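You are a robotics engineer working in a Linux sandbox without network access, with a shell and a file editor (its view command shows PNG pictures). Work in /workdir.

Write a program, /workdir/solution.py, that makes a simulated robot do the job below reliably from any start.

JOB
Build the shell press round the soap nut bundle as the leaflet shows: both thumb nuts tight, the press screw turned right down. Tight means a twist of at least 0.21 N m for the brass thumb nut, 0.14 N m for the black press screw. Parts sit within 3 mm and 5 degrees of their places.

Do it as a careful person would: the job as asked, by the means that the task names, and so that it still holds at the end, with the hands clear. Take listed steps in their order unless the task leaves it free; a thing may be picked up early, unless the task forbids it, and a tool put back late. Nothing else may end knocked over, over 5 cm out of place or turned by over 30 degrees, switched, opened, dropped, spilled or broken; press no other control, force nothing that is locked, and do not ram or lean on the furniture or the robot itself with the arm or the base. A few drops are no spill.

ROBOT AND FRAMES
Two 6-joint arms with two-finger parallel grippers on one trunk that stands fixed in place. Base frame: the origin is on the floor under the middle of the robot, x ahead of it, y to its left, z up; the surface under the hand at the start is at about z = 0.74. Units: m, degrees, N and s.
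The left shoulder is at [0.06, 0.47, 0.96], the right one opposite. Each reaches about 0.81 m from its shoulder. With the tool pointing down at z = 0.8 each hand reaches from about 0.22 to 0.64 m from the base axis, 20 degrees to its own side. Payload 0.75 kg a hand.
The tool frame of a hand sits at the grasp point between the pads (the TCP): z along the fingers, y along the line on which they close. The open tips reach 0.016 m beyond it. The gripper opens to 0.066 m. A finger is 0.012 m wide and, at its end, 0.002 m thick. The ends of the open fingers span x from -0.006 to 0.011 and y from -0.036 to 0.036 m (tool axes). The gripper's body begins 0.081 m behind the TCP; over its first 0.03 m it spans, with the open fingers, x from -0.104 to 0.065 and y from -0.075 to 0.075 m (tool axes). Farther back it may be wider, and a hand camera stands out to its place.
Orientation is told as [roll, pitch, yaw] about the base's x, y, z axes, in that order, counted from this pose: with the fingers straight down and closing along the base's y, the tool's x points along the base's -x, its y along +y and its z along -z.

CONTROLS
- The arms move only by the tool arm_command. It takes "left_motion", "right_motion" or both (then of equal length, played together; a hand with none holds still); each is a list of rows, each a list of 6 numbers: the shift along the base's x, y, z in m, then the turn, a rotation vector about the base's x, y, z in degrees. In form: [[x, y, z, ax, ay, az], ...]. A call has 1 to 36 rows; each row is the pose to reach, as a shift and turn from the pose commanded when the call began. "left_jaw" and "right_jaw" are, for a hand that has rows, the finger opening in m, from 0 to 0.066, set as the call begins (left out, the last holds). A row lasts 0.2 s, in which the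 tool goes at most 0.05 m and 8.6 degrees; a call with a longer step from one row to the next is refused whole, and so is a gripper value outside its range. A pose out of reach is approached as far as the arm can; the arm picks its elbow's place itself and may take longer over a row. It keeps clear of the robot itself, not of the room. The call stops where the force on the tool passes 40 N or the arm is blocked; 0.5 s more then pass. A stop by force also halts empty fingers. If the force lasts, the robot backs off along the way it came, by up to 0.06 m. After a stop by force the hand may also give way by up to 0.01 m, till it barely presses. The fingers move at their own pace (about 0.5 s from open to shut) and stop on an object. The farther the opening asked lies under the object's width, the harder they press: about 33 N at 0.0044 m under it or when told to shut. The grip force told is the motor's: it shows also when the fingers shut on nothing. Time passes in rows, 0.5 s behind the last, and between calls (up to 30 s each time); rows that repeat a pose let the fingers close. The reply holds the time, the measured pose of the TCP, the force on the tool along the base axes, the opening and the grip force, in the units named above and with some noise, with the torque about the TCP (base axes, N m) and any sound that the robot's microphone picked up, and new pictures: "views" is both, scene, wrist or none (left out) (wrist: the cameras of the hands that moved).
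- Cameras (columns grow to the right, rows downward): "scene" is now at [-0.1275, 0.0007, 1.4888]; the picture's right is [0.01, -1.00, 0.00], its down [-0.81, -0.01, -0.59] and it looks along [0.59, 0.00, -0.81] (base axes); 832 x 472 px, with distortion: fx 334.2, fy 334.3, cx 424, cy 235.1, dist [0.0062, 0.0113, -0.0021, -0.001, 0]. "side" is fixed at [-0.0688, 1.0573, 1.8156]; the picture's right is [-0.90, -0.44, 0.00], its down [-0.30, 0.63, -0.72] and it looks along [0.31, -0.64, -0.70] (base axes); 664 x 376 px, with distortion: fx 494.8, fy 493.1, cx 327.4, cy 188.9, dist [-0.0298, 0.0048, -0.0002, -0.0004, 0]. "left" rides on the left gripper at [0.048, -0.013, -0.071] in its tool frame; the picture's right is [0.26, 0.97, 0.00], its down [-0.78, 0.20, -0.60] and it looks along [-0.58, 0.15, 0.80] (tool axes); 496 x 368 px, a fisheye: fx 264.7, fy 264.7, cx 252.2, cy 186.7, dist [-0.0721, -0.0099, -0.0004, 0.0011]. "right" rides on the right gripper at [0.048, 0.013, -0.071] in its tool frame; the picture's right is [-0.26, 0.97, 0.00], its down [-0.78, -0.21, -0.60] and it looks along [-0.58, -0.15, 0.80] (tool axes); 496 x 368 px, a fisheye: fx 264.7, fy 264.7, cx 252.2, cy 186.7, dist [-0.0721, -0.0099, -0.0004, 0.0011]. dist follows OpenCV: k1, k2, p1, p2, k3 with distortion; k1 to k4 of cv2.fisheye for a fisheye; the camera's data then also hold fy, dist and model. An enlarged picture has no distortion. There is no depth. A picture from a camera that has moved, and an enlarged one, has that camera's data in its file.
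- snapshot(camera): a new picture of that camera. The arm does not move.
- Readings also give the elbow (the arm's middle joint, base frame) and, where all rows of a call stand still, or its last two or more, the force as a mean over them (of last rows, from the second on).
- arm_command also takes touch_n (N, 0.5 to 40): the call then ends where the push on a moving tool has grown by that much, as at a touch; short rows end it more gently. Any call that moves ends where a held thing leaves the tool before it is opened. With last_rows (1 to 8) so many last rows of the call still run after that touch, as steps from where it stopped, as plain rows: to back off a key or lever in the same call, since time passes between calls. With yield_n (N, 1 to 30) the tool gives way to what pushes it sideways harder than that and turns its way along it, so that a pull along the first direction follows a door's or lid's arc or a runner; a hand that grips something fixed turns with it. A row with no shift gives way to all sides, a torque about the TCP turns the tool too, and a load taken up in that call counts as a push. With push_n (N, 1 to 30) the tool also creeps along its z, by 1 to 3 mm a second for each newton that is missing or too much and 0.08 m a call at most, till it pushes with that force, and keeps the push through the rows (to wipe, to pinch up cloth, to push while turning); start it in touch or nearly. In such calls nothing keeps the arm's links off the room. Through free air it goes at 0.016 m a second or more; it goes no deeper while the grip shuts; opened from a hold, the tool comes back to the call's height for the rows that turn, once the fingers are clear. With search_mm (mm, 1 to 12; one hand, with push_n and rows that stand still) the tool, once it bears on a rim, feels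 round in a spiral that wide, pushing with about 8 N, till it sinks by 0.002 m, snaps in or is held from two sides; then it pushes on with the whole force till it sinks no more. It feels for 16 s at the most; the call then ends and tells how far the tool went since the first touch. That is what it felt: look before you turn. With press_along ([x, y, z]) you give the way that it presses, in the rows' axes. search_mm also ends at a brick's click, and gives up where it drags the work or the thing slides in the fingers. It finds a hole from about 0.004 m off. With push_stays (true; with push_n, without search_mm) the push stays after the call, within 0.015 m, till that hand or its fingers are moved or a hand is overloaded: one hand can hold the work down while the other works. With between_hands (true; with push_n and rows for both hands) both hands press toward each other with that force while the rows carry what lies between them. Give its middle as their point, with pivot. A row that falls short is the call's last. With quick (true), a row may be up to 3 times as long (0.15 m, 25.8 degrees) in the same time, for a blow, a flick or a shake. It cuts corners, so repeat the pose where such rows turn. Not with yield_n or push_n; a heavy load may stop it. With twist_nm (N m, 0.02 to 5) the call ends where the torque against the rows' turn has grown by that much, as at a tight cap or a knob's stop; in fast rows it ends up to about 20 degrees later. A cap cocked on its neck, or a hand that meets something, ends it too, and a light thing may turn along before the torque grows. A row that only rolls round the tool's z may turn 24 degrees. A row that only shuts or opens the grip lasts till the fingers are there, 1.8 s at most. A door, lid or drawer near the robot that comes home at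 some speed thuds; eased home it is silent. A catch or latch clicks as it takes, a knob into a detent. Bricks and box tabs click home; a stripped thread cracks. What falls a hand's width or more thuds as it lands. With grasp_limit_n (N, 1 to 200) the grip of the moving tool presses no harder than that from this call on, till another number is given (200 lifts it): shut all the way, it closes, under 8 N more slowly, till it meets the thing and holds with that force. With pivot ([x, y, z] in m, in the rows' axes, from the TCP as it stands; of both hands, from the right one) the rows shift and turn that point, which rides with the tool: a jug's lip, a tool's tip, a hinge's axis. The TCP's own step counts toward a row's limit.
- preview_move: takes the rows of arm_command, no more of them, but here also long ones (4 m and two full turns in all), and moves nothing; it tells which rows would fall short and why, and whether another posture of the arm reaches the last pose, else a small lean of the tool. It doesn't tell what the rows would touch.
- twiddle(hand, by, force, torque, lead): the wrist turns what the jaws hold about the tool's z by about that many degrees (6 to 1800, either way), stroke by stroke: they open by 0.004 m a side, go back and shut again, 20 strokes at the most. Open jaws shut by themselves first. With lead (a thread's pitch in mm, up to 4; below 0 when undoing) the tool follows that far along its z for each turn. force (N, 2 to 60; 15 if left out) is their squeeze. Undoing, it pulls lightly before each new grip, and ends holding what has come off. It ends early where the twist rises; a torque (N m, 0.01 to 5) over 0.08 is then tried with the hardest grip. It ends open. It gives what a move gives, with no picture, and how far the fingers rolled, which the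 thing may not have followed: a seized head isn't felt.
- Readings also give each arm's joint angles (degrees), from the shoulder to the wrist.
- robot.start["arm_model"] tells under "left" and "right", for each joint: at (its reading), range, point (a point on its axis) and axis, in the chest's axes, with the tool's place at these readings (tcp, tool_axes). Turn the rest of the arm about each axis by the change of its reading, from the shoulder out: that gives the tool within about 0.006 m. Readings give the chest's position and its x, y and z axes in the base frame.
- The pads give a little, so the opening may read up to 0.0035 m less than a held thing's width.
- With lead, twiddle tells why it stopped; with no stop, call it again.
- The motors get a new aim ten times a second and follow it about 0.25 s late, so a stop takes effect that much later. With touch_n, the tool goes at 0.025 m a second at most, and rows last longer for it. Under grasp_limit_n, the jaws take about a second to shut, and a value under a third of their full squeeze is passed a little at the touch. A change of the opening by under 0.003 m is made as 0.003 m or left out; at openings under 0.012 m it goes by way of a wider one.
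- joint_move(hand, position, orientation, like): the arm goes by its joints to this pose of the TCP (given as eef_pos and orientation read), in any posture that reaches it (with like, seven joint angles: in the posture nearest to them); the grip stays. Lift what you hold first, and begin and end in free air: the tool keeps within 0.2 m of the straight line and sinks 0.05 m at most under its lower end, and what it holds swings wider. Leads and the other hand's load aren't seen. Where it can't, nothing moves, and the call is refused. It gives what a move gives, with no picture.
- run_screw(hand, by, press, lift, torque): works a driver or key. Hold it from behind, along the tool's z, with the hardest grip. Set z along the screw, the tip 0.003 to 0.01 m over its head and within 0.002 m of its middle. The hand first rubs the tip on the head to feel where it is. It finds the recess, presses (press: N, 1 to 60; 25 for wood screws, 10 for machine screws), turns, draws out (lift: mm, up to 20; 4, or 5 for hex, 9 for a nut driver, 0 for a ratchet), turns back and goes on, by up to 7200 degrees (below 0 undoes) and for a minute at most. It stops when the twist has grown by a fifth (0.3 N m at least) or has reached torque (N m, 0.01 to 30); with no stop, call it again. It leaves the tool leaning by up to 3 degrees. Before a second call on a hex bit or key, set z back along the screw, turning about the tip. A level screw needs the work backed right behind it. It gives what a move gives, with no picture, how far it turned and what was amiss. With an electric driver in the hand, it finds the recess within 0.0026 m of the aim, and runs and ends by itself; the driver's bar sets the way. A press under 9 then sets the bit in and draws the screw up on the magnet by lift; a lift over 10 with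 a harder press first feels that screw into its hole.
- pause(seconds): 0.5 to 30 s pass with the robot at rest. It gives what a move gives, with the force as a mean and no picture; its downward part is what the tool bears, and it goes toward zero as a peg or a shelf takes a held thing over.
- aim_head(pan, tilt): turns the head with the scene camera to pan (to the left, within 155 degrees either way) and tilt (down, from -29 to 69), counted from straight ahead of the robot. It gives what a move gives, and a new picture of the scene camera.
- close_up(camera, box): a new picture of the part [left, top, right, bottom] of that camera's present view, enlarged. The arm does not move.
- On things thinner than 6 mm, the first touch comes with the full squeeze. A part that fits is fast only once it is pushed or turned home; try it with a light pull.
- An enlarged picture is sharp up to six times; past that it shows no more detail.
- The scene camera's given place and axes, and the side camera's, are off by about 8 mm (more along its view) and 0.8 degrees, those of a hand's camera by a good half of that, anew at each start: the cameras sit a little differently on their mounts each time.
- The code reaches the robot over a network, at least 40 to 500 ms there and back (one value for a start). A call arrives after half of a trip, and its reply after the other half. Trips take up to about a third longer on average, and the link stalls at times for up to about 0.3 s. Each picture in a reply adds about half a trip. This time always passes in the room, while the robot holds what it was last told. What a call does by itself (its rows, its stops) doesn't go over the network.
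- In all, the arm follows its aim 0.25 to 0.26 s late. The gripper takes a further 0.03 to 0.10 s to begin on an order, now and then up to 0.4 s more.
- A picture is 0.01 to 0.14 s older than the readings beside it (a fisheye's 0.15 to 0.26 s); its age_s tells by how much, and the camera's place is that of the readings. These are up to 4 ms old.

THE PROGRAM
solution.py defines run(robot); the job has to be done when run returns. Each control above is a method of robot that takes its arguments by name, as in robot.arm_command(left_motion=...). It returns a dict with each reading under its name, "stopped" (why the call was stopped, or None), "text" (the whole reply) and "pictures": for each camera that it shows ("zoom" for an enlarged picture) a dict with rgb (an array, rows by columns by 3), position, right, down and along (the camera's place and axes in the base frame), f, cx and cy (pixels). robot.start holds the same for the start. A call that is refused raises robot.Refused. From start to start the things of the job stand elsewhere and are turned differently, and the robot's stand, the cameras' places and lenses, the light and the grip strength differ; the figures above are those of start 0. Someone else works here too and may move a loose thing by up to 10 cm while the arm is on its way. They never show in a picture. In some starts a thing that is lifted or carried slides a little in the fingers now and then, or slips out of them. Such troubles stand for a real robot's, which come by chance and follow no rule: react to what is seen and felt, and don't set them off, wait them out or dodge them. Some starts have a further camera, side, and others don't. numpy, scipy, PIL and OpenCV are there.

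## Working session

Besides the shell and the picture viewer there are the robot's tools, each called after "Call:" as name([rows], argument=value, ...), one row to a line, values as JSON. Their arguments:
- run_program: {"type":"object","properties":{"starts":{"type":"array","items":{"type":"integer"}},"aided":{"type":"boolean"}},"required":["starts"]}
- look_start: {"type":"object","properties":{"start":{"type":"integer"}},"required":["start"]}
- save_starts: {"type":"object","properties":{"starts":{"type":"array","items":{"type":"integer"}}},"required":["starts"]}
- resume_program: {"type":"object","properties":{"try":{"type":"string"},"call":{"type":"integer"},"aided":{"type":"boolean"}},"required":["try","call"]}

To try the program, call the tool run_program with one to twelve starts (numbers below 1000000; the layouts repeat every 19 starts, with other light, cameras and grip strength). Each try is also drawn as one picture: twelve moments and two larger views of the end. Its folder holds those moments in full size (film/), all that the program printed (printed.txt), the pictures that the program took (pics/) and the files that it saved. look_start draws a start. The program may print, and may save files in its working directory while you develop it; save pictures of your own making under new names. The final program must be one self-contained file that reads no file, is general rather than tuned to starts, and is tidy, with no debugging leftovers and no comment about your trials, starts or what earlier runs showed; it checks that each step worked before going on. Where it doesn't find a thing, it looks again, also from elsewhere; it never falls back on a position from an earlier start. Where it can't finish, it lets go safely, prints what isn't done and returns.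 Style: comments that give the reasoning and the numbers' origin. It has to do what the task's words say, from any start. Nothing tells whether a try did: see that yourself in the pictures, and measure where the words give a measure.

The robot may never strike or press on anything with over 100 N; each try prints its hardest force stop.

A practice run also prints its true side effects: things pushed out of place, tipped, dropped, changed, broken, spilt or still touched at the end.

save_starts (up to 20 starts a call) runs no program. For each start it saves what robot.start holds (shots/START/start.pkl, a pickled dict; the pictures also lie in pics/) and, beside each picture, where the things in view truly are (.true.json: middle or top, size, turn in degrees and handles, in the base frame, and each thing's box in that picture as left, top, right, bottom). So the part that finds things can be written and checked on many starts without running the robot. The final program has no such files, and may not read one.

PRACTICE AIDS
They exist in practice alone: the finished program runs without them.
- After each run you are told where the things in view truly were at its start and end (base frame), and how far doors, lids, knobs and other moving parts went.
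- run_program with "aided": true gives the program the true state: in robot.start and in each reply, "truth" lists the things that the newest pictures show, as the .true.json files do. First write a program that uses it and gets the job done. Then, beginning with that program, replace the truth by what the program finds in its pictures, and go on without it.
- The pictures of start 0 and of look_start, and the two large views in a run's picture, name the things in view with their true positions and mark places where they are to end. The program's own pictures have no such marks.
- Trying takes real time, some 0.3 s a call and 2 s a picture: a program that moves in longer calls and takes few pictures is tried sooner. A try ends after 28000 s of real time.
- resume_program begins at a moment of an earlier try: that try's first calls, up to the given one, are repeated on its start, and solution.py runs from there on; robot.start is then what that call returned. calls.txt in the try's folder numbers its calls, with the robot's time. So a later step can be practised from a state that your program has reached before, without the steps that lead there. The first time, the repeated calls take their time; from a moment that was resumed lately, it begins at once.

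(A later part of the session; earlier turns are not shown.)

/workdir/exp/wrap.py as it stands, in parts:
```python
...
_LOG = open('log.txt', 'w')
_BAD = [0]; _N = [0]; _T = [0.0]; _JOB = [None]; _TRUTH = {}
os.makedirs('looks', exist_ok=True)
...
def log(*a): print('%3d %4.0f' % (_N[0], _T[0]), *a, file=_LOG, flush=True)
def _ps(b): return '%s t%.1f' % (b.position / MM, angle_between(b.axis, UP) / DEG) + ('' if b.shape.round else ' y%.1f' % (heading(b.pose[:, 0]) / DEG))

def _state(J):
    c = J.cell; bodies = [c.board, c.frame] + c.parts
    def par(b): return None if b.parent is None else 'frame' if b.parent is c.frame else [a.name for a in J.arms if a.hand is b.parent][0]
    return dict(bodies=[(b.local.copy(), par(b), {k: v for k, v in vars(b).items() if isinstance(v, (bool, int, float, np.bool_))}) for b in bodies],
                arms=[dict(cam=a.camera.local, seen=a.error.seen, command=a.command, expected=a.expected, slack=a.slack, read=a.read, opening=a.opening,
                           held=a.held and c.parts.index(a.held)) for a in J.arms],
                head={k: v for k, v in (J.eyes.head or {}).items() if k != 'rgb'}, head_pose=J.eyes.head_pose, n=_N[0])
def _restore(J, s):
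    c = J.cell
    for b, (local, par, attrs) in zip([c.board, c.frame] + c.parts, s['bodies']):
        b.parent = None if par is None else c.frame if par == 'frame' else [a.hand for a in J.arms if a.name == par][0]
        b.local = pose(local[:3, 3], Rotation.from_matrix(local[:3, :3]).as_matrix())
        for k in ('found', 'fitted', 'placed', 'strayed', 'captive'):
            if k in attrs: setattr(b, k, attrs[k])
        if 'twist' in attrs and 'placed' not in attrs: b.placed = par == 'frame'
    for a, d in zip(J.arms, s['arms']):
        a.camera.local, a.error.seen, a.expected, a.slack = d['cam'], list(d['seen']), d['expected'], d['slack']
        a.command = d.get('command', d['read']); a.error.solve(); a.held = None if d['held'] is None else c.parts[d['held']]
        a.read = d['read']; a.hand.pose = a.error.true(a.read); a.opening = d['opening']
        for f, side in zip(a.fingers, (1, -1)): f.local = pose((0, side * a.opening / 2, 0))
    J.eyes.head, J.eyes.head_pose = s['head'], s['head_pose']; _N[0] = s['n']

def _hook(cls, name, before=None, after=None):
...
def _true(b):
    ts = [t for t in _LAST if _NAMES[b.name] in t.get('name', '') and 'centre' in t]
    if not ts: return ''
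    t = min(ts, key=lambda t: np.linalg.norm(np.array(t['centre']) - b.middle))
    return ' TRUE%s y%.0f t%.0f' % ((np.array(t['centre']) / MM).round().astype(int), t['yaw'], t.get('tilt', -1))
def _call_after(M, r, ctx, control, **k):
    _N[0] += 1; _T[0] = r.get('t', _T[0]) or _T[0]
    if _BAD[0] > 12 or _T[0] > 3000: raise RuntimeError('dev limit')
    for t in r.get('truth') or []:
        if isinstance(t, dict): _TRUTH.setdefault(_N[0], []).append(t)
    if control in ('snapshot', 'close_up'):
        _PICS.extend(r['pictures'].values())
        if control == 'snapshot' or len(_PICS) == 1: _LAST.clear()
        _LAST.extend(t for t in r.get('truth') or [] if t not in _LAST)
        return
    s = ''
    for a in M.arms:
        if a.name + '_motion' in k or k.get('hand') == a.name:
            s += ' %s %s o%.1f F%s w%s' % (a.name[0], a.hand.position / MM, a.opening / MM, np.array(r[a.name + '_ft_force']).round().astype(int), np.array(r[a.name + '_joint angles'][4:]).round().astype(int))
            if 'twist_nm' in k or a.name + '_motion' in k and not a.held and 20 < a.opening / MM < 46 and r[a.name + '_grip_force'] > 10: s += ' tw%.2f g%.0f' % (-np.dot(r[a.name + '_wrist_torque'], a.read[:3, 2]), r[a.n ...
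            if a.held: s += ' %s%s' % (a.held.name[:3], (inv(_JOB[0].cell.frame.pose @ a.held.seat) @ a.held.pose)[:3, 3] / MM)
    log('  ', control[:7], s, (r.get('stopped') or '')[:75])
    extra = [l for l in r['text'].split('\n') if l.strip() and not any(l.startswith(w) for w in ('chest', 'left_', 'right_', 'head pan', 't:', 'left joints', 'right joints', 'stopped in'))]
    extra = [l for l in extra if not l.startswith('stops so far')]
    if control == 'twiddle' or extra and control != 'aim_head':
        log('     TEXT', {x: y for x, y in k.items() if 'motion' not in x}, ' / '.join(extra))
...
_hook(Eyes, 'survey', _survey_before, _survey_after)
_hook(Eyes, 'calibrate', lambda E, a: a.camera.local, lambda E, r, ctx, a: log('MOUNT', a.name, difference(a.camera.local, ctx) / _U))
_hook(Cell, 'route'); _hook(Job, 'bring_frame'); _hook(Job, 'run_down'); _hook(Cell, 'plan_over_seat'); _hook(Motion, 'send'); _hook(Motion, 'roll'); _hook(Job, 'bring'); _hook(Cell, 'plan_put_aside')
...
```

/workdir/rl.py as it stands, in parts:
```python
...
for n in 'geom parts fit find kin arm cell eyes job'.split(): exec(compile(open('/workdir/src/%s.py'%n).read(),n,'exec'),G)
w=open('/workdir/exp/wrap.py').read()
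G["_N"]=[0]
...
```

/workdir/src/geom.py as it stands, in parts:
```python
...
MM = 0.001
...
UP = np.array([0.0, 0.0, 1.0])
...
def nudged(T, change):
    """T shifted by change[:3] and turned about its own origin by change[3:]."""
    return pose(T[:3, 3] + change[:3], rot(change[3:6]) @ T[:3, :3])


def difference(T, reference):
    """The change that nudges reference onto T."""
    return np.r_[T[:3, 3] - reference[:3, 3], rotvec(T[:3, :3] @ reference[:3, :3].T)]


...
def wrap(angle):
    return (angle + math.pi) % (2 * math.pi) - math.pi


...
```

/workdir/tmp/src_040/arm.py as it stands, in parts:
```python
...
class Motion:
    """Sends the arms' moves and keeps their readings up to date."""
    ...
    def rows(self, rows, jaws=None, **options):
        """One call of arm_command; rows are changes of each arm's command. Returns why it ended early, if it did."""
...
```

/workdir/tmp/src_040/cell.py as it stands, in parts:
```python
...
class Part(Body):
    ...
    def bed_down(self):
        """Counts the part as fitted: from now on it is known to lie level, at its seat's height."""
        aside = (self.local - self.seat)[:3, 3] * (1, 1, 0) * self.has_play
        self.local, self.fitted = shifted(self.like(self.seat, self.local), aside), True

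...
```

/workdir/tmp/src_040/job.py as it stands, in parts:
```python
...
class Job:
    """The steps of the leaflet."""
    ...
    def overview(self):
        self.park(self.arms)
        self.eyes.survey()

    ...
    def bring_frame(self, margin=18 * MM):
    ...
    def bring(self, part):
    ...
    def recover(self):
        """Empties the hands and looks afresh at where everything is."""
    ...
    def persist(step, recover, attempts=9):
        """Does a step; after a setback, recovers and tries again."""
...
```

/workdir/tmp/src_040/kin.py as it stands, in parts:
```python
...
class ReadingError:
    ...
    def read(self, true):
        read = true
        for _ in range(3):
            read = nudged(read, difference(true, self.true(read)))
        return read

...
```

```bash
cd /workdir && cat > tmp/drops.py <<'EOF'
import glob,re,sys
for d in sorted(glob.glob('runs/%s*'%sys.argv[1])):
    try: L=open(d+'/log.txt').read().split('\n')
    except: continue
    for i,l in enumerate(L):
        if 'SETBACK' in l and ('held thing left' in l or 'is not in the' in l) or 'INJECT' in l:
            prev=([x for x in L[:i] if '==' in x] or ['drag'])[-1]
            if 'drag' in prev or 'tighten' in prev or 'screw_on' in prev or 'hover' in prev: continue
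            pk=[x for x in L[:i] if '== pick' in x]
            if not pk: continue
            name=pk[-1].split()[-1]
            last=[x for x in L[:i] if 'arm_com' in x][-1]
            sv=next((j for j in range(i,len(L)) if 'SURVEY' in L[j]),None)
            f=lambda s:' '.join(p for p in s.split('|') if name[:3] in p)
            print(d[5:],l[:8],name,prev[12:18],last[21:48],'=>',f(L[sv][15:]) if sv else None, f(L[sv+1][15:]) if sv and 'TRUTH' in L[sv+1] else '')
EOF
python3 tmp/drops.py '0[34]'
```

```text
030_start22 303  518 bridge pick r r [ 388.6 -178.7  801.3] o0 =>  bri[ 388.  -180.6  747.8] t0.0 y146.8   bri[ 385 -196  755] y-34 t0 
030_start24 1019 177 ram  set_d  l [442.2  88.8 937.1] o0.0 =>  ram[436.6  82.6 747.8] t0.0   ram[430  87 763] y113 t0 
030_start29 234  454 basket insert l [485.6  64.5 884. ] o0.0  =>  bas[493.2  76.7 746.6] t4.2   bas[499  79 772] y-92 t0 
039_start26 348  564 nut pick l l [264.5  26.8 937.4] o0.0  =>  nut[697.3 237.5 745.5] t42.1   nut[ 545.  -242.8  747.9] t0.0   nut[ 546 -224  755] y115 t0   nut[ 546 -224  755] y115 t0 
039_start26 446  808 nut pick l l [677.4 252.7 759.8] o0.0  =>  nut[689.8  16.5 759.7] t138.4   nut[ 543.7 -242.   747.8] t0.0   nut[ 545 -223  755] y116 t0   nut[ 545 -223  755] y116 t0 
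039_start31 270  490 bundle pick r r [264.8 -42.7 836.4] o48.9 =>  bun[265.5 -42.2 804.7] t0.5   bun[266 -43 819] y-42 t0 
039_start37 338  596 nut pick l l [261.4  23.9 943.2] o0.0  =>  nut[ 508.3 -321.1  746.4] t50.8   nut MISSING TRUE[ 499 -329  752] y53 t50   nut[ 499 -329  752] y53 t50   nut[ 499 -329  752] y53 t50 
040_start25 243  586 bridge insert r [266.1 -36.7 923.4] o0.0  =>  bri[261.  -49.2 869.7] t0.8 y89.7   bri[254 -49 876] y-90 t0 
040_start29 268  715 bundle insert l [380.9 157.  906.1] o0.0  =>  bun[381.9 154.  747.5] t0.0   bun[383 159 763] y-99 t0 
```

```bash
cd /workdir && cat > exp/drop.py <<'EOF'


# ---- development only: lets parts go on the way, to practise the recovery; threads are left out ----
import re as _re
_START = int((_re.findall(r'start(\d+)', os.getcwd()) or [0])[-1])
_RNG = np.random.default_rng(_START + 1000)
_WHICH = {k: _RNG.uniform(1.5, 9) for k in range(9) if _RNG.random() < 0.6}
_CLOCK = {}
_rows0 = Motion.rows
def _rows(self, rows, jaws=None, **options):
    J = _JOB[0]
    for arm in rows:
        k = arm.held and J.cell.parts.index(arm.held)
        if arm.held and k in _WHICH and len(rows) == 1:
            ch = np.array(rows[arm]); left = _WHICH[k] - _CLOCK.get(k, 0); n = max(1, int(left / 0.2))
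            _CLOCK[k] = _CLOCK.get(k, 0) + 0.2 * len(ch) + 0.5
            if n < len(ch):
                del _WHICH[k]
                poses = [nudged(arm.command, c) for c in ch]
                _rows0(self, {arm: ch[:n]}, jaws, **options)
                rest = (poses[n:n + 3] + poses[-1:] * 3)[:3] if len(poses) < n + 3 else poses[n:n + 3]
                _rows0(self, {arm: [difference(T, arm.command) for T in rest + rest[-1:] * 2]}, min(arm.held.width + 12 * MM, 0.066))
                _rows0(self, {arm: np.zeros((3, 6))}, 0.0)
                arm.expected, arm.slack = arm.joints, np.zeros(6)
                return 'the held thing left the tool (injected)'
    return _rows0(self, rows, jaws, **options)
Motion.rows = _rows
def _fit(self, part):
    log('== fit', part.name); pickle.dump(_state(self), open('ck_%03d.pkl' % _N[0], 'wb'))
    self.bring_frame(margin=28 * MM)
    if not part.placed: self.bring(part)
    if part.twist: part.fitted = part.captive = True
    else: part.bed_down()
Job.fit = _fit
def _run(self):
    log('DROPS', {self.cell.parts[k].name + str(k): round(v, 1) for k, v in _WHICH.items()})
    self.persist(self.prepare, lambda: None)
    self.persist(self.bring_frame, self.recover)
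    skip = False
    for k, part in enumerate(self.cell.parts):
        if skip and k < 5 or k == 8 and skip: continue
        try: self.persist(functools.partial(self.fit, part), self.recover, 5)
        except Setback as e:
            log('GAVE UP', part.name, e); skip = True
            if k == 5: break
            with contextlib.suppress(Setback): self.recover()
    self.overview()
Job.run = _run
EOF
sed -i 's/if _BAD\[0\] > 12 or _T\[0\] > 3000:/if _BAD[0] > _LIMIT[0] or _T[0] > _LIMIT[1]:/; s/^_BAD = \[0\];/_LIMIT = [14, 3000]; _BAD = [0];/' exp/wrap.py
echo '_LIMIT[:] = 40, 2000' >> exp/drop.py
python3 - <<'EOF'
p='/workdir/exp/wrap.py'; s=open(p).read()
s=s.replace("head={k: v for k, v in (J.eyes.head or {}).items() if k != 'rgb'},","head={k: v for k, v in (J.eyes.head or {}).items() if k != 'rgb'}, mirages=list(J.eyes.mirages),")
s=s.replace("_N[0] = s['n']","_N[0] = s['n']; J.eyes.mirages[:] = s.get('mirages', [])")
s=s.replace("_hook(Eyes, 'calibrate'","""def _from_after(E, r, ctx, arm):
    pickle.dump((ctx, arm.name, _PICS), open('looks/%03d_from.pkl' % _N[0], 'wb')); c = E.cell
    log('FROM', ' | '.join(b.name[:3] + (_ps(b) if b.found else ' MISSING') + _true(b) for b in c.parts if not b.fitted and b.strayed))
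_hook(Eyes, 'survey_from', _survey_before, _from_after)
_hook(Eyes, 'calibrate'""")
open(p,'w').write(s)
EOF
./build.sh src/cell.py src/eyes.py src/job.py exp/wrap.py exp/drop.py; python3 - <<'EOF'
import numpy as np
for s in range(39,52):
    r=np.random.default_rng(s+1000); print(s,s%19,{k: round(r.uniform(1.5, 9),1) for k in range(9) if r.random() < 0.6})
EOF
```

```text
2460 solution.py
39 1 {1: 5.7, 8: 4.0}
40 2 {4: 7.7, 6: 5.3, 8: 4.5}
41 3 {1: 8.1, 2: 6.5, 3: 8.0, 6: 7.0, 8: 8.2}
42 4 {0: 4.3, 1: 7.1, 2: 5.9, 3: 6.0, 4: 1.6, 5: 8.2, 7: 4.5}
43 5 {0: 2.3, 1: 8.0, 2: 5.9, 3: 7.8, 4: 7.0, 5: 7.7, 6: 3.4, 7: 3.4, 8: 3.0}
44 6 {0: 7.9, 1: 8.4, 7: 4.8, 8: 5.8}
45 7 {1: 6.9, 2: 7.2, 3: 4.1, 4: 2.2, 5: 4.1, 7: 8.9}
46 8 {0: 7.6, 2: 3.8, 3: 2.3, 7: 5.8, 8: 2.7}
47 9 {0: 4.7, 1: 5.8, 3: 1.9, 6: 7.3}
48 10 {1: 8.6, 2: 6.9, 3: 1.7, 4: 4.4, 5: 2.2}
49 11 {0: 5.6, 3: 5.4, 4: 8.4, 6: 6.3, 7: 7.7, 8: 4.6}
50 12 {0: 3.7, 2: 3.7, 5: 3.5, 6: 3.1, 8: 6.8}
51 13 {1: 3.0, 2: 6.9, 3: 5.9, 6: 5.8, 7: 1.7}
```

Call:
run_program(starts=[39,40,41,42,43,44,45,46,48,49,50,51], aided=true)

```text
start 39: the program ran to its end; ended at 1303 s after 562 calls; force stops 0; side effects: none; picture: runs/041_start39/film.png
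truly, at the start (base frame, m): red press frame middle [0.527, 0.073, 0.823], turned 164.0 degrees; drip cup middle [0.644, 0.196, 0.77], turned -79.0 degrees; black sieve plate middle [0.563, 0.323, 0.756], turned -97.0 degrees; press basket middle [0.518, 0.187, 0.772], turned -91.0 degrees; brown soap nut bundle middle [0.502, 0.257, 0.763], turned 74.0 degrees; wooden ram middle [0.434, 0.198, 0.763], turned 96.0 degrees; red press bridge middle [0.413, -0.135, 0.761], turned 75.0 degrees; brass thumb nut middle [0.53, -0.109, 0.755], turned -118.0 degrees; brass thumb nut middle [0.573, -0.24, 0.755], turned 105.0 degrees; black press screw middle [0.609, -0.166, 0.773], turned -91.0 degrees; teal t-shirt middle [0.511, 0.593, 0.772], its own corners (two of the hem, then the upper outer ends) [[0.515, 0.514, 0.741], [0.507, 0.586, 0.741], [0.609, 0.642, 0.741], [0.434, 0.538, 0.741]], the middle of its top edge [0.534, 0.677, 0.745], 20% lying open; teal parts board middle [0.534, 0.036, 0.755], turned -91.0 degrees
truly, at the end (base frame, m): red press frame middle [0.265, -0.05, 0.815], turned -95.0 degrees; drip cup middle [0.265, -0.05, 0.778], turned 87.0 degrees; black sieve plate middle [0.265, -0.05, 0.802], turned -152.0 degrees; press basket middle [0.265, -0.049, 0.828], turned -126.0 degrees; brown soap nut bundle middle [0.265, -0.049, 0.819], turned 30.0 degrees; wooden ram middle [0.265, -0.049, 0.849], turned 62.0 degrees; red press bridge middle [0.265, -0.049, 0.876], turned -95.0 degrees; brass thumb nut middle [0.27, 0.016, 0.895], turned -93.0 degrees; brass thumb nut middle [0.259, -0.116, 0.895], turned 143.0 degrees; black press screw middle [0.555, -0.17, 0.763], turned -97.0 degrees; teal t-shirt middle [0.511, 0.593, 0.772], its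 own corners (two of the hem, then the upper outer ends) [[0.515, 0.514, 0.741], [0.507, 0.586, 0.741], [0.609, 0.642, 0.741], [0.434, 0.538, 0.741]], the middle of its top edge [0.534, 0.677, 0.745], 20% lying open
solution.py:318: RuntimeWarning: overflow encountered in multiply
  self.edge_distance = [np.minimum(4 * distance + 0.5, 255).astype(np.uint8) for distance in distances]
fitted 8 real 2050 s

start 40: the program ran to its end; ended at 748 s after 420 calls; force stops 0; side effects: none; picture: runs/041_start40/film.png
truly, at the start (base frame, m): red press frame middle [0.504, -0.041, 0.823], turned -149.0 degrees; drip cup middle [0.6, 0.12, 0.77], turned -90.0 degrees; black sieve plate middle [0.607, 0.268, 0.756], turned -10.0 degrees; press basket middle [0.519, 0.145, 0.772], turned 18.0 degrees; brown soap nut bundle middle [0.522, 0.267, 0.763], turned 172.0 degrees; wooden ram middle [0.392, 0.136, 0.763], turned -123.0 degrees; red press bridge middle [0.404, -0.196, 0.761], turned 173.0 degrees; brass thumb nut middle [0.525, -0.19, 0.755], turned -90.0 degrees; brass thumb nut middle [0.544, -0.324, 0.755], turned 159.0 degrees; black press screw middle [0.623, -0.22, 0.773], turned -73.0 degrees; teal parts board middle [0.53, -0.03, 0.755], turned -90.0 degrees
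truly, at the end (base frame, m): 
fitted 7 real 1212 s

start 41: the program ran to its end; ended at 816 s after 433 calls; force stops 0; side effects: none; picture: runs/041_start41/film.png
truly, at the start (base frame, m): red press frame middle [0.499, -0.025, 0.823], turned -171.0 degrees; drip cup middle [0.648, -0.057, 0.77], turned 127.0 degrees; black sieve plate middle [0.552, 0.204, 0.756], turned 50.0 degrees; press basket middle [0.591, 0.105, 0.772], turned 67.0 degrees; brown soap nut bundle middle [0.445, 0.119, 0.763], turned -15.0 degrees; wooden ram middle [0.411, 0.21, 0.763], turned 48.0 degrees; red press bridge middle [0.395, -0.186, 0.755], turned -52.0 degrees; brass thumb nut middle [0.552, -0.168, 0.755], turned 125.0 degrees; brass thumb nut middle [0.508, -0.301, 0.755], turned 38.0 degrees; black press screw middle [0.61, -0.23, 0.773], turned -90.0 degrees; teal parts board middle [0.53, -0.03, 0.755], turned -90.0 degrees
truly, at the end (base frame, m): red press frame middle [0.271, -0.049, 0.815], turned -99.0 degrees; drip cup middle [0.271, -0.049, 0.778], turned 59.0 degrees; black sieve plate middle [0.271, -0.049, 0.802], turned -55.0 degrees; press basket middle [0.271, -0.049, 0.828], turned 39.0 degrees; brown soap nut bundle middle [0.272, -0.05, 0.819], turned -47.0 degrees; wooden ram middle [0.271, -0.049, 0.849], turned 10.0 degrees; red press bridge middle [0.271, -0.049, 0.876], turned 81.0 degrees; brass thumb nut middle [0.689, 0.086, 0.747], turned -10.0 degrees; brass thumb nut middle [0.261, -0.114, 0.895], turned 79.0 degrees; black press screw middle [0.609, -0.23, 0.773], turned -90.0 degrees; teal t-shirt middle [0.51, 0.543, 0.772], its own corners (two of the hem, then the upper outer ends) [[0.515,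 0.464, 0.741], [0.507, 0.536, 0.741], [0.609, 0.593, 0.741], [0.434, 0.488, 0.741]], the middle of its top edge [0.533, 0.627, 0.745], 20% lying open
solution.py:318: RuntimeWarning: overflow encountered in multiply
  self.edge_distance = [np.minimum(4 * distance + 0.5, 255).astype(np.uint8) for distance in distances]
fitted 7 real 1248 s

start 42: the program ran to its end; ended at 899 s after 411 calls; force stops 0; side effects: none; picture: runs/041_start42/film.png
truly, at the start (base frame, m): red press frame middle [0.516, -0.091, 0.823], turned -91.0 degrees; drip cup middle [0.622, -0.085, 0.77], turned -77.0 degrees; black sieve plate middle [0.574, 0.149, 0.756], turned -91.0 degrees; press basket middle [0.497, 0.048, 0.772], turned -58.0 degrees; brown soap nut bundle middle [0.485, 0.15, 0.763], turned -91.0 degrees; wooden ram middle [0.649, 0.198, 0.763], turned 159.0 degrees; red press bridge middle [0.394, -0.305, 0.76], turned -2.0 degrees; brass thumb nut middle [0.506, -0.215, 0.755], turned 63.0 degrees; brass thumb nut middle [0.516, -0.348, 0.755], turned 88.0 degrees; black press screw middle [0.596, -0.242, 0.773], turned -29.0 degrees; teal parts board middle [0.501, -0.09, 0.755], turned -91.0 degrees
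truly, at the end (base frame, m): red press frame middle [0.255, -0.028, 0.815], turned -89.0 degrees; drip cup middle [0.255, -0.027, 0.778], turned -15.0 degrees; black sieve plate middle [0.254, -0.027, 0.802], turned -121.0 degrees; press basket middle [0.2, 0.171, 0.764], turned -1.0 degrees; brown soap nut bundle middle [0.483, 0.15, 0.763], turned -91.0 degrees; wooden ram middle [0.648, 0.198, 0.763], turned 159.0 degrees; red press bridge middle [0.255, -0.029, 0.876], turned 91.0 degrees; brass thumb nut middle [0.254, 0.038, 0.895], turned 103.0 degrees; brass thumb nut middle [0.256, -0.094, 0.895], turned 145.0 degrees; black press screw middle [0.596, -0.241, 0.773], turned -29.0 degrees; teal t-shirt middle [0.511, 0.493, 0.772], its own corners (two of the hem, then the upper outer ends) [[0.515, 0.414, 0.741], [0.507, 0.486, 0.741], [0.609, 0.543, 0.741], [0.434, 0.438, 0.741]], the middle of its top edge [0.533, 0.577, 0.745], 20% lying open
solution.py:318: RuntimeWarning: overflow encountered in multiply
  self.edge_distance = [np.minimum(4 * distance + 0.5, 255).astype(np.uint8) for distance in distances]
fitted 5 real 1586 s

start 43: the program ran to its end; ended at 868 s after 327 calls; force stops 0; side effects: none; picture: runs/041_start43/film.png
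truly, at the start (base frame, m): red press frame middle [0.541, 0.016, 0.823], turned -90.0 degrees; drip cup middle [0.645, 0.164, 0.77], turned -5.0 degrees; black sieve plate middle [0.597, 0.255, 0.756], turned -90.0 degrees; press basket middle [0.507, 0.166, 0.772], turned -90.0 degrees; brown soap nut bundle middle [0.517, 0.304, 0.763], turned 98.0 degrees; wooden ram middle [0.679, 0.314, 0.761], turned -123.0 degrees; red press bridge middle [0.374, -0.157, 0.758], turned -173.0 degrees; brass thumb nut middle [0.517, -0.107, 0.755], turned -28.0 degrees; brass thumb nut middle [0.407, -0.225, 0.755], turned -111.0 degrees; black press screw middle [0.59, -0.14, 0.773], turned -119.0 degrees; teal parts board middle [0.526, 0.016, 0.755], turned -90.0 degrees
truly, at the end (base frame, m): red press frame middle [0.264, -0.038, 0.815], turned -91.0 degrees; drip cup middle [0.263, -0.038, 0.778], turned 161.0 degrees; black sieve plate middle [0.174, -0.049, 0.748], turned -140.0 degrees; press basket middle [0.505, 0.165, 0.772], turned -90.0 degrees; brown soap nut bundle middle [0.516, 0.303, 0.763], turned 98.0 degrees; wooden ram middle [0.678, 0.314, 0.761], turned -123.0 degrees; red press bridge middle [0.363, -0.046, 0.747], turned -90.0 degrees; brass thumb nut middle [0.516, -0.108, 0.755], turned -28.0 degrees; brass thumb nut middle [0.405, -0.225, 0.755], turned -111.0 degrees; black press screw middle [0.589, -0.14, 0.773], turned -119.0 degrees; teal t-shirt middle [0.51, 0.593, 0.772], its own corners (two of the hem, then the upper outer ends) [[0.515, 0.514, 0.741], [0.507, 0.586, 0.741], [0.609, 0.643, 0.741], [0.434, 0.538, 0.741]], the middle of its top edge [0.533, 0.677, 0.745], 20% lying open
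solution.py:318: RuntimeWarning: overflow encountered in multiply
  self.edge_distance = [np.minimum(4 * distance + 0.5, 255).astype(np.uint8) for distance in distances]
fitted 1 real 1647 s

start 44: the program ran to its end; ended at 836 s after 433 calls; force stops 0; side effects: none; picture: runs/041_start44/film.png
truly, at the start (base frame, m): red press frame middle [0.539, -0.074, 0.823], turned -89.0 degrees; drip cup middle [0.644, 0.005, 0.77], turned 26.0 degrees; black sieve plate middle [0.589, 0.22, 0.756], turned -67.0 degrees; press basket middle [0.521, 0.073, 0.772], turned 4.0 degrees; brown soap nut bundle middle [0.445, 0.123, 0.763], turned -62.0 degrees; wooden ram middle [0.37, 0.112, 0.761], turned -91.0 degrees; red press bridge middle [0.496, -0.381, 0.754], turned 166.0 degrees; brass thumb nut middle [0.532, -0.223, 0.755], turned -40.0 degrees; brass thumb nut middle [0.542, -0.304, 0.755], turned 34.0 degrees; black press screw middle [0.606, -0.273, 0.773], turned -89.0 degrees; teal parts board middle [0.524, -0.074, 0.755], turned -89.0 degrees
truly, at the end (base frame, m): red press frame middle [0.25, -0.036, 0.815], turned -72.0 degrees; drip cup middle [0.25, -0.035, 0.778], turned 46.0 degrees; black sieve plate middle [0.25, -0.036, 0.802], turned -98.0 degrees; press basket middle [0.25, -0.036, 0.828], turned 2.0 degrees; brown soap nut bundle middle [0.249, -0.036, 0.819], turned -90.0 degrees; wooden ram middle [0.249, -0.036, 0.849], turned -80.0 degrees; red press bridge middle [0.25, -0.036, 0.876], turned -72.0 degrees; brass thumb nut middle [0.229, 0.027, 0.895], turned 11.0 degrees; brass thumb nut middle [0.27, -0.099, 0.895], turned 80.0 degrees; black press screw middle [0.25, -0.036, 0.901], turned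 -62.0 degrees; teal t-shirt middle [0.511, 0.493, 0.772], its own corners (two of the hem, then the upper outer ends) [[0.515, 0.414, 0.741], [0.507, 0.486, 0.741], [0.609, 0.542, 0.741], [0.434, 0.438, 0.741]], the middle of its top edge [0.534, 0.577, 0.745], 20% lying open
fitted 9 real 1292 s

start 45: the program ran to its end; ended at 1109 s after 567 calls; force stops 0; side effects: none; picture: runs/041_start45/film.png
truly, at the start (base frame, m): red press frame middle [0.511, 0.004, 0.823], turned -25.0 degrees; drip cup middle [0.621, 0.169, 0.77], turned 84.0 degrees; black sieve plate middle [0.629, 0.307, 0.756], turned 168.0 degrees; press basket middle [0.512, 0.236, 0.772], turned 118.0 degrees; brown soap nut bundle middle [0.545, 0.335, 0.759], turned -57.0 degrees; wooden ram middle [0.409, 0.242, 0.763], turned -18.0 degrees; red press bridge middle [0.445, -0.18, 0.765], turned -90.0 degrees; brass thumb nut middle [0.525, -0.14, 0.755], turned -90.0 degrees; brass thumb nut middle [0.549, -0.225, 0.755], turned 115.0 degrees; black press screw middle [0.61, -0.18, 0.773], turned -90.0 degrees; teal parts board middle [0.53, 0.02, 0.755], turned -90.0 degrees
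truly, at the end (base frame, m): red press frame middle [0.265, -0.042, 0.815], turned -88.0 degrees; drip cup middle [0.266, -0.042, 0.778], turned 81.0 degrees; black sieve plate middle [0.266, -0.041, 0.802], turned 101.0 degrees; press basket middle [0.265, -0.041, 0.828], turned 85.0 degrees; brown soap nut bundle middle [0.265, -0.042, 0.819], turned 140.0 degrees; wooden ram middle [0.265, -0.04, 0.849], turned -56.0 degrees; red press bridge middle [0.265, -0.042, 0.876], turned -88.0 degrees; brass thumb nut middle [0.263, 0.024, 0.895], turned -59.0 degrees; brass thumb nut middle [0.267, -0.108, 0.895], turned 150.0 degrees; black press screw middle [0.265, -0.042, 0.901], turned -69.0 degrees; teal t-shirt middle [0.511, 0.593, 0.772], its own corners (two of the hem, then the upper outer ends) [[0.515, 0.514, 0.741], [0.507, 0.586, 0.741], [0.609, 0.642, 0.741], [0.434, 0.538, 0.741]], the middle of its top edge [0.534, 0.677, 0.745], 20% lying open
EXC <run_path>.Setback: the frame is not in sight
fitted 9 real 1681 s

start 46: the program ran to its end; ended at 1776 s after 809 calls; force stops 0; side effects: none; picture: runs/041_start46/film.png
truly, at the start (base frame, m): red press frame middle [0.581, 0.017, 0.823], turned 8.0 degrees; drip cup middle [0.625, 0.143, 0.77], turned -89.0 degrees; black sieve plate middle [0.407, 0.184, 0.756], turned -121.0 degrees; press basket middle [0.507, 0.141, 0.772], turned -88.0 degrees; brown soap nut bundle middle [0.563, 0.229, 0.763], turned 58.0 degrees; wooden ram middle [0.681, 0.28, 0.76], turned -86.0 degrees; red press bridge middle [0.414, -0.175, 0.761], turned -55.0 degrees; brass thumb nut middle [0.512, -0.158, 0.755], turned 102.0 degrees; brass thumb nut middle [0.475, -0.305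, 0.755], turned 65.0 degrees; black press screw middle [0.617, -0.206, 0.773], turned -88.0 degrees; teal parts board middle [0.532, -0.008, 0.755], turned -88.0 degrees
truly, at the end (base frame, m): red press frame middle [0.256, -0.039, 0.815], turned 87.0 degrees; drip cup middle [0.255, -0.04, 0.778], turned -91.0 degrees; black sieve plate middle [0.256, -0.04, 0.802], turned -155.0 degrees; press basket middle [0.256, -0.039, 0.828], turned -127.0 degrees; brown soap nut bundle middle [0.256, -0.038, 0.819], turned 15.0 degrees; wooden ram middle [0.256, -0.039, 0.849], turned -119.0 degrees; red press bridge middle [0.255, -0.039, 0.876], turned -93.0 degrees; brass thumb nut middle [0.252, -0.105, 0.895], turned -13.0 degrees; brass thumb nut middle [0.259, 0.027, 0.895], turned 110.0 degrees; black press screw middle [0.582, -0.221, 0.763], turned -77.0 degrees; teal t-shirt middle [0.511, 0.543, 0.772], its own corners (two of the hem, then the upper outer ends) [[0.515, 0.464, 0.741], [0.507, 0.536, 0.741], [0.609, 0.592, 0.741], [0.434, 0.488, 0.741]], the middle of its top edge [0.534, 0.627, 0.745], 20% lying open
solution.py:318: RuntimeWarning: overflow encountered in multiply
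  self.edge_distance = [np.minimum(4 * distance + 0.5, 255).astype(np.uint8) for distance in distances]
fitted 8 real 2666 s

start 48: the program ran to its end; ended at 1045 s after 561 calls; force stops 0; side effects: none; picture: runs/041_start48/film.png
truly, at the start (base frame, m): red press frame middle [0.574, -0.113, 0.823], turned -20.0 degrees; drip cup middle [0.607, 0.089, 0.77], turned -51.0 degrees; black sieve plate middle [0.616, 0.187, 0.756], turned -80.0 degrees; press basket middle [0.503, 0.074, 0.772], turned -89.0 degrees; brown soap nut bundle middle [0.384, 0.159, 0.763], turned -97.0 degrees; wooden ram middle [0.43, 0.069, 0.763], turned -48.0 degrees; red press bridge middle [0.388, -0.231, 0.755], turned 72.0 degrees; brass thumb nut middle [0.535, -0.232, 0.755], turned -160.0 degrees; brass thumb nut middle [0.589, -0.332, 0.755], turned -171.0 degrees; black press screw middle [0.607, -0.275, 0.773], turned -89.0 degrees; teal parts board middle [0.525, -0.076, 0.755], turned -89.0 degrees
truly, at the end (base frame, m): red press frame middle [0.26, -0.035, 0.815], turned -87.0 degrees; drip cup middle [0.26, -0.035, 0.778], turned -68.0 degrees; black sieve plate middle [0.26, -0.035, 0.802], turned -48.0 degrees; press basket middle [0.259, -0.036, 0.828], turned -116.0 degrees; brown soap nut bundle middle [0.26, -0.034, 0.819], turned -123.0 degrees; wooden ram middle [0.351, -0.011, 0.755], turned -109.0 degrees; red press bridge middle [0.259, -0.035, 0.876], turned 93.0 degrees; brass thumb nut middle [0.257, 0.031, 0.895], turned -109.0 degrees; brass thumb nut middle [0.263, -0.101, 0.895], turned -157.0 degrees; black press screw middle [0.606, -0.274, 0.773], turned -89.0 degrees; teal t-shirt middle [0.511,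 0.493, 0.772], its own corners (two of the hem, then the upper outer ends) [[0.515, 0.414, 0.741], [0.507, 0.486, 0.741], [0.609, 0.542, 0.741], [0.434, 0.438, 0.741]], the middle of its top edge [0.534, 0.577, 0.745], 20% lying open
fitted 7 real 1686 s

start 49: the program ran to its end; ended at 1331 s after 641 calls; force stops 1, the hardest at 51 N; side effects: none; picture: runs/041_start49/film.png
truly, at the start (base frame, m): red press frame middle [0.551, -0.022, 0.823], turned -18.0 degrees; drip cup middle [0.601, 0.121, 0.77], turned -93.0 degrees; black sieve plate middle [0.621, 0.232, 0.756], turned 100.0 degrees; press basket middle [0.52, 0.157, 0.772], turned 0.0 degrees; brown soap nut bundle middle [0.516, 0.216, 0.763], turned -93.0 degrees; wooden ram middle [0.431, 0.149, 0.763], turned -77.0 degrees; red press bridge middle [0.4, -0.172, 0.762], turned 95.0 degrees; brass thumb nut middle [0.555, -0.156, 0.755], turned 48.0 degrees; brass thumb nut middle [0.508, -0.291, 0.755], turned 56.0 degrees; black press screw middle [0.591, -0.229, 0.773], turned -93.0 degrees; teal parts board middle [0.522, -0.024, 0.755], turned -93.0 degrees
truly, at the end (base frame, m): red press frame middle [0.248, -0.049, 0.815], turned -76.0 degrees; drip cup middle [0.247, -0.049, 0.778], turned -79.0 degrees; black sieve plate middle [0.247, -0.049, 0.802], turned 101.0 degrees; press basket middle [0.247, -0.049, 0.828], turned -35.0 degrees; brown soap nut bundle middle [0.246, -0.048, 0.819], turned 51.0 degrees; wooden ram middle [0.246, -0.049, 0.849], turned -101.0 degrees; red press bridge middle [0.248, -0.05, 0.876], turned 104.0 degrees; brass thumb nut middle [0.264, -0.113, 0.895], turned 82.0 degrees; brass thumb nut middle [0.232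, 0.015, 0.895], turned 138.0 degrees; black press screw middle [0.248, -0.05, 0.901], turned -56.0 degrees; teal t-shirt middle [0.511, 0.543, 0.772], its own corners (two of the hem, then the upper outer ends) [[0.515, 0.464, 0.741], [0.507, 0.536, 0.741], [0.609, 0.592, 0.741], [0.434, 0.488, 0.741]], the middle of its top edge [0.534, 0.627, 0.745], 20% lying open
fitted 9 real 1901 s

start 50: the program ran to its end; ended at 1309 s after 606 calls; force stops 0; side effects: none; picture: runs/041_start50/film.png
truly, at the start (base frame, m): red press frame middle [0.503, -0.123, 0.823], turned 4.0 degrees; drip cup middle [0.635, 0.125, 0.77], turned -173.0 degrees; black sieve plate middle [0.592, 0.211, 0.756], turned -38.0 degrees; press basket middle [0.65, -0.155, 0.772], turned -91.0 degrees; brown soap nut bundle middle [0.493, 0.078, 0.763], turned -1.0 degrees; wooden ram middle [0.386, 0.16, 0.761], turned -175.0 degrees; red press bridge middle [0.445, -0.38, 0.754], turned 119.0 degrees; brass thumb nut middle [0.549, -0.24, 0.755], turned 73.0 degrees; brass thumb nut middle [0.595, -0.344, 0.755], turned 95.0 degrees; black press screw middle [0.613, -0.276, 0.773], turned -91.0 degrees; teal parts board middle [0.535, -0.075, 0.755], turned -91.0 degrees
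truly, at the end (base frame, m): red press frame middle [0.267, -0.052, 0.815], turned -90.0 degrees; drip cup middle [0.267, -0.053, 0.778], turned -177.0 degrees; black sieve plate middle [0.267, -0.052, 0.802], turned -77.0 degrees; press basket middle [0.267, -0.051, 0.828], turned -83.0 degrees; brown soap nut bundle middle [0.266, -0.052, 0.819], turned -32.0 degrees; wooden ram middle [0.267, -0.051, 0.849], turned -164.0 degrees; red press bridge middle [0.268, -0.053, 0.876], turned -90.0 degrees; brass thumb nut middle [0.267, 0.014, 0.895], turned 132.0 degrees; brass thumb nut middle [0.267, -0.118, 0.895], turned 107.0 degrees; black press screw middle [0.335, -0.096, 0.755], turned 5.0 degrees; teal t-shirt middle [0.511, 0.493, 0.772], its own corners (two of the hem, then the upper outer ends) [[0.515, 0.414, 0.741], [0.507, 0.486, 0.741], [0.609, 0.542, 0.741], [0.434, 0.438, 0.741]], the middle of its top edge [0.534, 0.577, 0.745], 20% lying open
solution.py:318: RuntimeWarning: overflow encountered in multiply
  self.edge_distance = [np.minimum(4 * distance + 0.5, 255).astype(np.uint8) for distance in distances]
fitted 8 real 2041 s

start 51: the program ran to its end; ended at 1123 s after 590 calls; force stops 0; side effects: none; picture: runs/041_start51/film.png
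truly, at the start (base frame, m): red press frame middle [0.577, 0.034, 0.823], turned -166.0 degrees; drip cup middle [0.639, 0.17, 0.77], turned -63.0 degrees; black sieve plate middle [0.6, 0.26, 0.756], turned -90.0 degrees; press basket middle [0.51, 0.17, 0.772], turned -90.0 degrees; brown soap nut bundle middle [0.518, 0.285, 0.763], turned -96.0 degrees; wooden ram middle [0.419, 0.251, 0.763], turned -2.0 degrees; red press bridge middle [0.393, -0.189, 0.755], turned 80.0 degrees; brass thumb nut middle [0.551, -0.11, 0.755], turned -104.0 degrees; brass thumb nut middle [0.489, -0.159, 0.755], turned -54.0 degrees; black press screw middle [0.61, -0.18, 0.773], turned -90.0 degrees; teal t-shirt middle [0.511, 0.593, 0.772], its own corners (two of the hem, then the upper outer ends) [[0.515, 0.514, 0.741], [0.507, 0.586, 0.741], [0.609, 0.642, 0.741], [0.434, 0.538, 0.741]], the middle of its top edge [0.534, 0.677, 0.745], 20% lying open; teal parts board middle [0.53, 0.02, 0.755], turned -90.0 degrees
truly, at the end (base frame, m): red press frame middle [0.258, -0.027, 0.815], turned -93.0 degrees; drip cup middle [0.258, -0.028, 0.778], turned 64.0 degrees; black sieve plate middle [0.258, -0.028, 0.802], turned -125.0 degrees; press basket middle [0.257, -0.028, 0.828], turned -93.0 degrees; brown soap nut bundle middle [0.257, -0.03, 0.819], turned 50.0 degrees; wooden ram middle [0.257, -0.028, 0.849], turned -46.0 degrees; red press bridge middle [0.257, -0.028, 0.876], turned 86.0 degrees; brass thumb nut middle [0.261, 0.038, 0.895], turned 63.0 degrees; brass thumb nut middle [0.254, -0.093, 0.895], turned -5.0 degrees; black press screw middle [0.257, -0.028, 0.901], turned -63.0 degrees; teal t-shirt middle [0.511, 0.593, 0.772], its own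 corners (two of the hem, then the upper outer ends) [[0.515, 0.514, 0.741], [0.507, 0.586, 0.741], [0.609, 0.642, 0.741], [0.434, 0.538, 0.741]], the middle of its top edge [0.534, 0.677, 0.745], 20% lying open
solution.py:318: RuntimeWarning: overflow encountered in multiply
  self.edge_distance = [np.minimum(4 * distance + 0.5, 255).astype(np.uint8) for distance in distances]
fitted 9 real 1731 s
```

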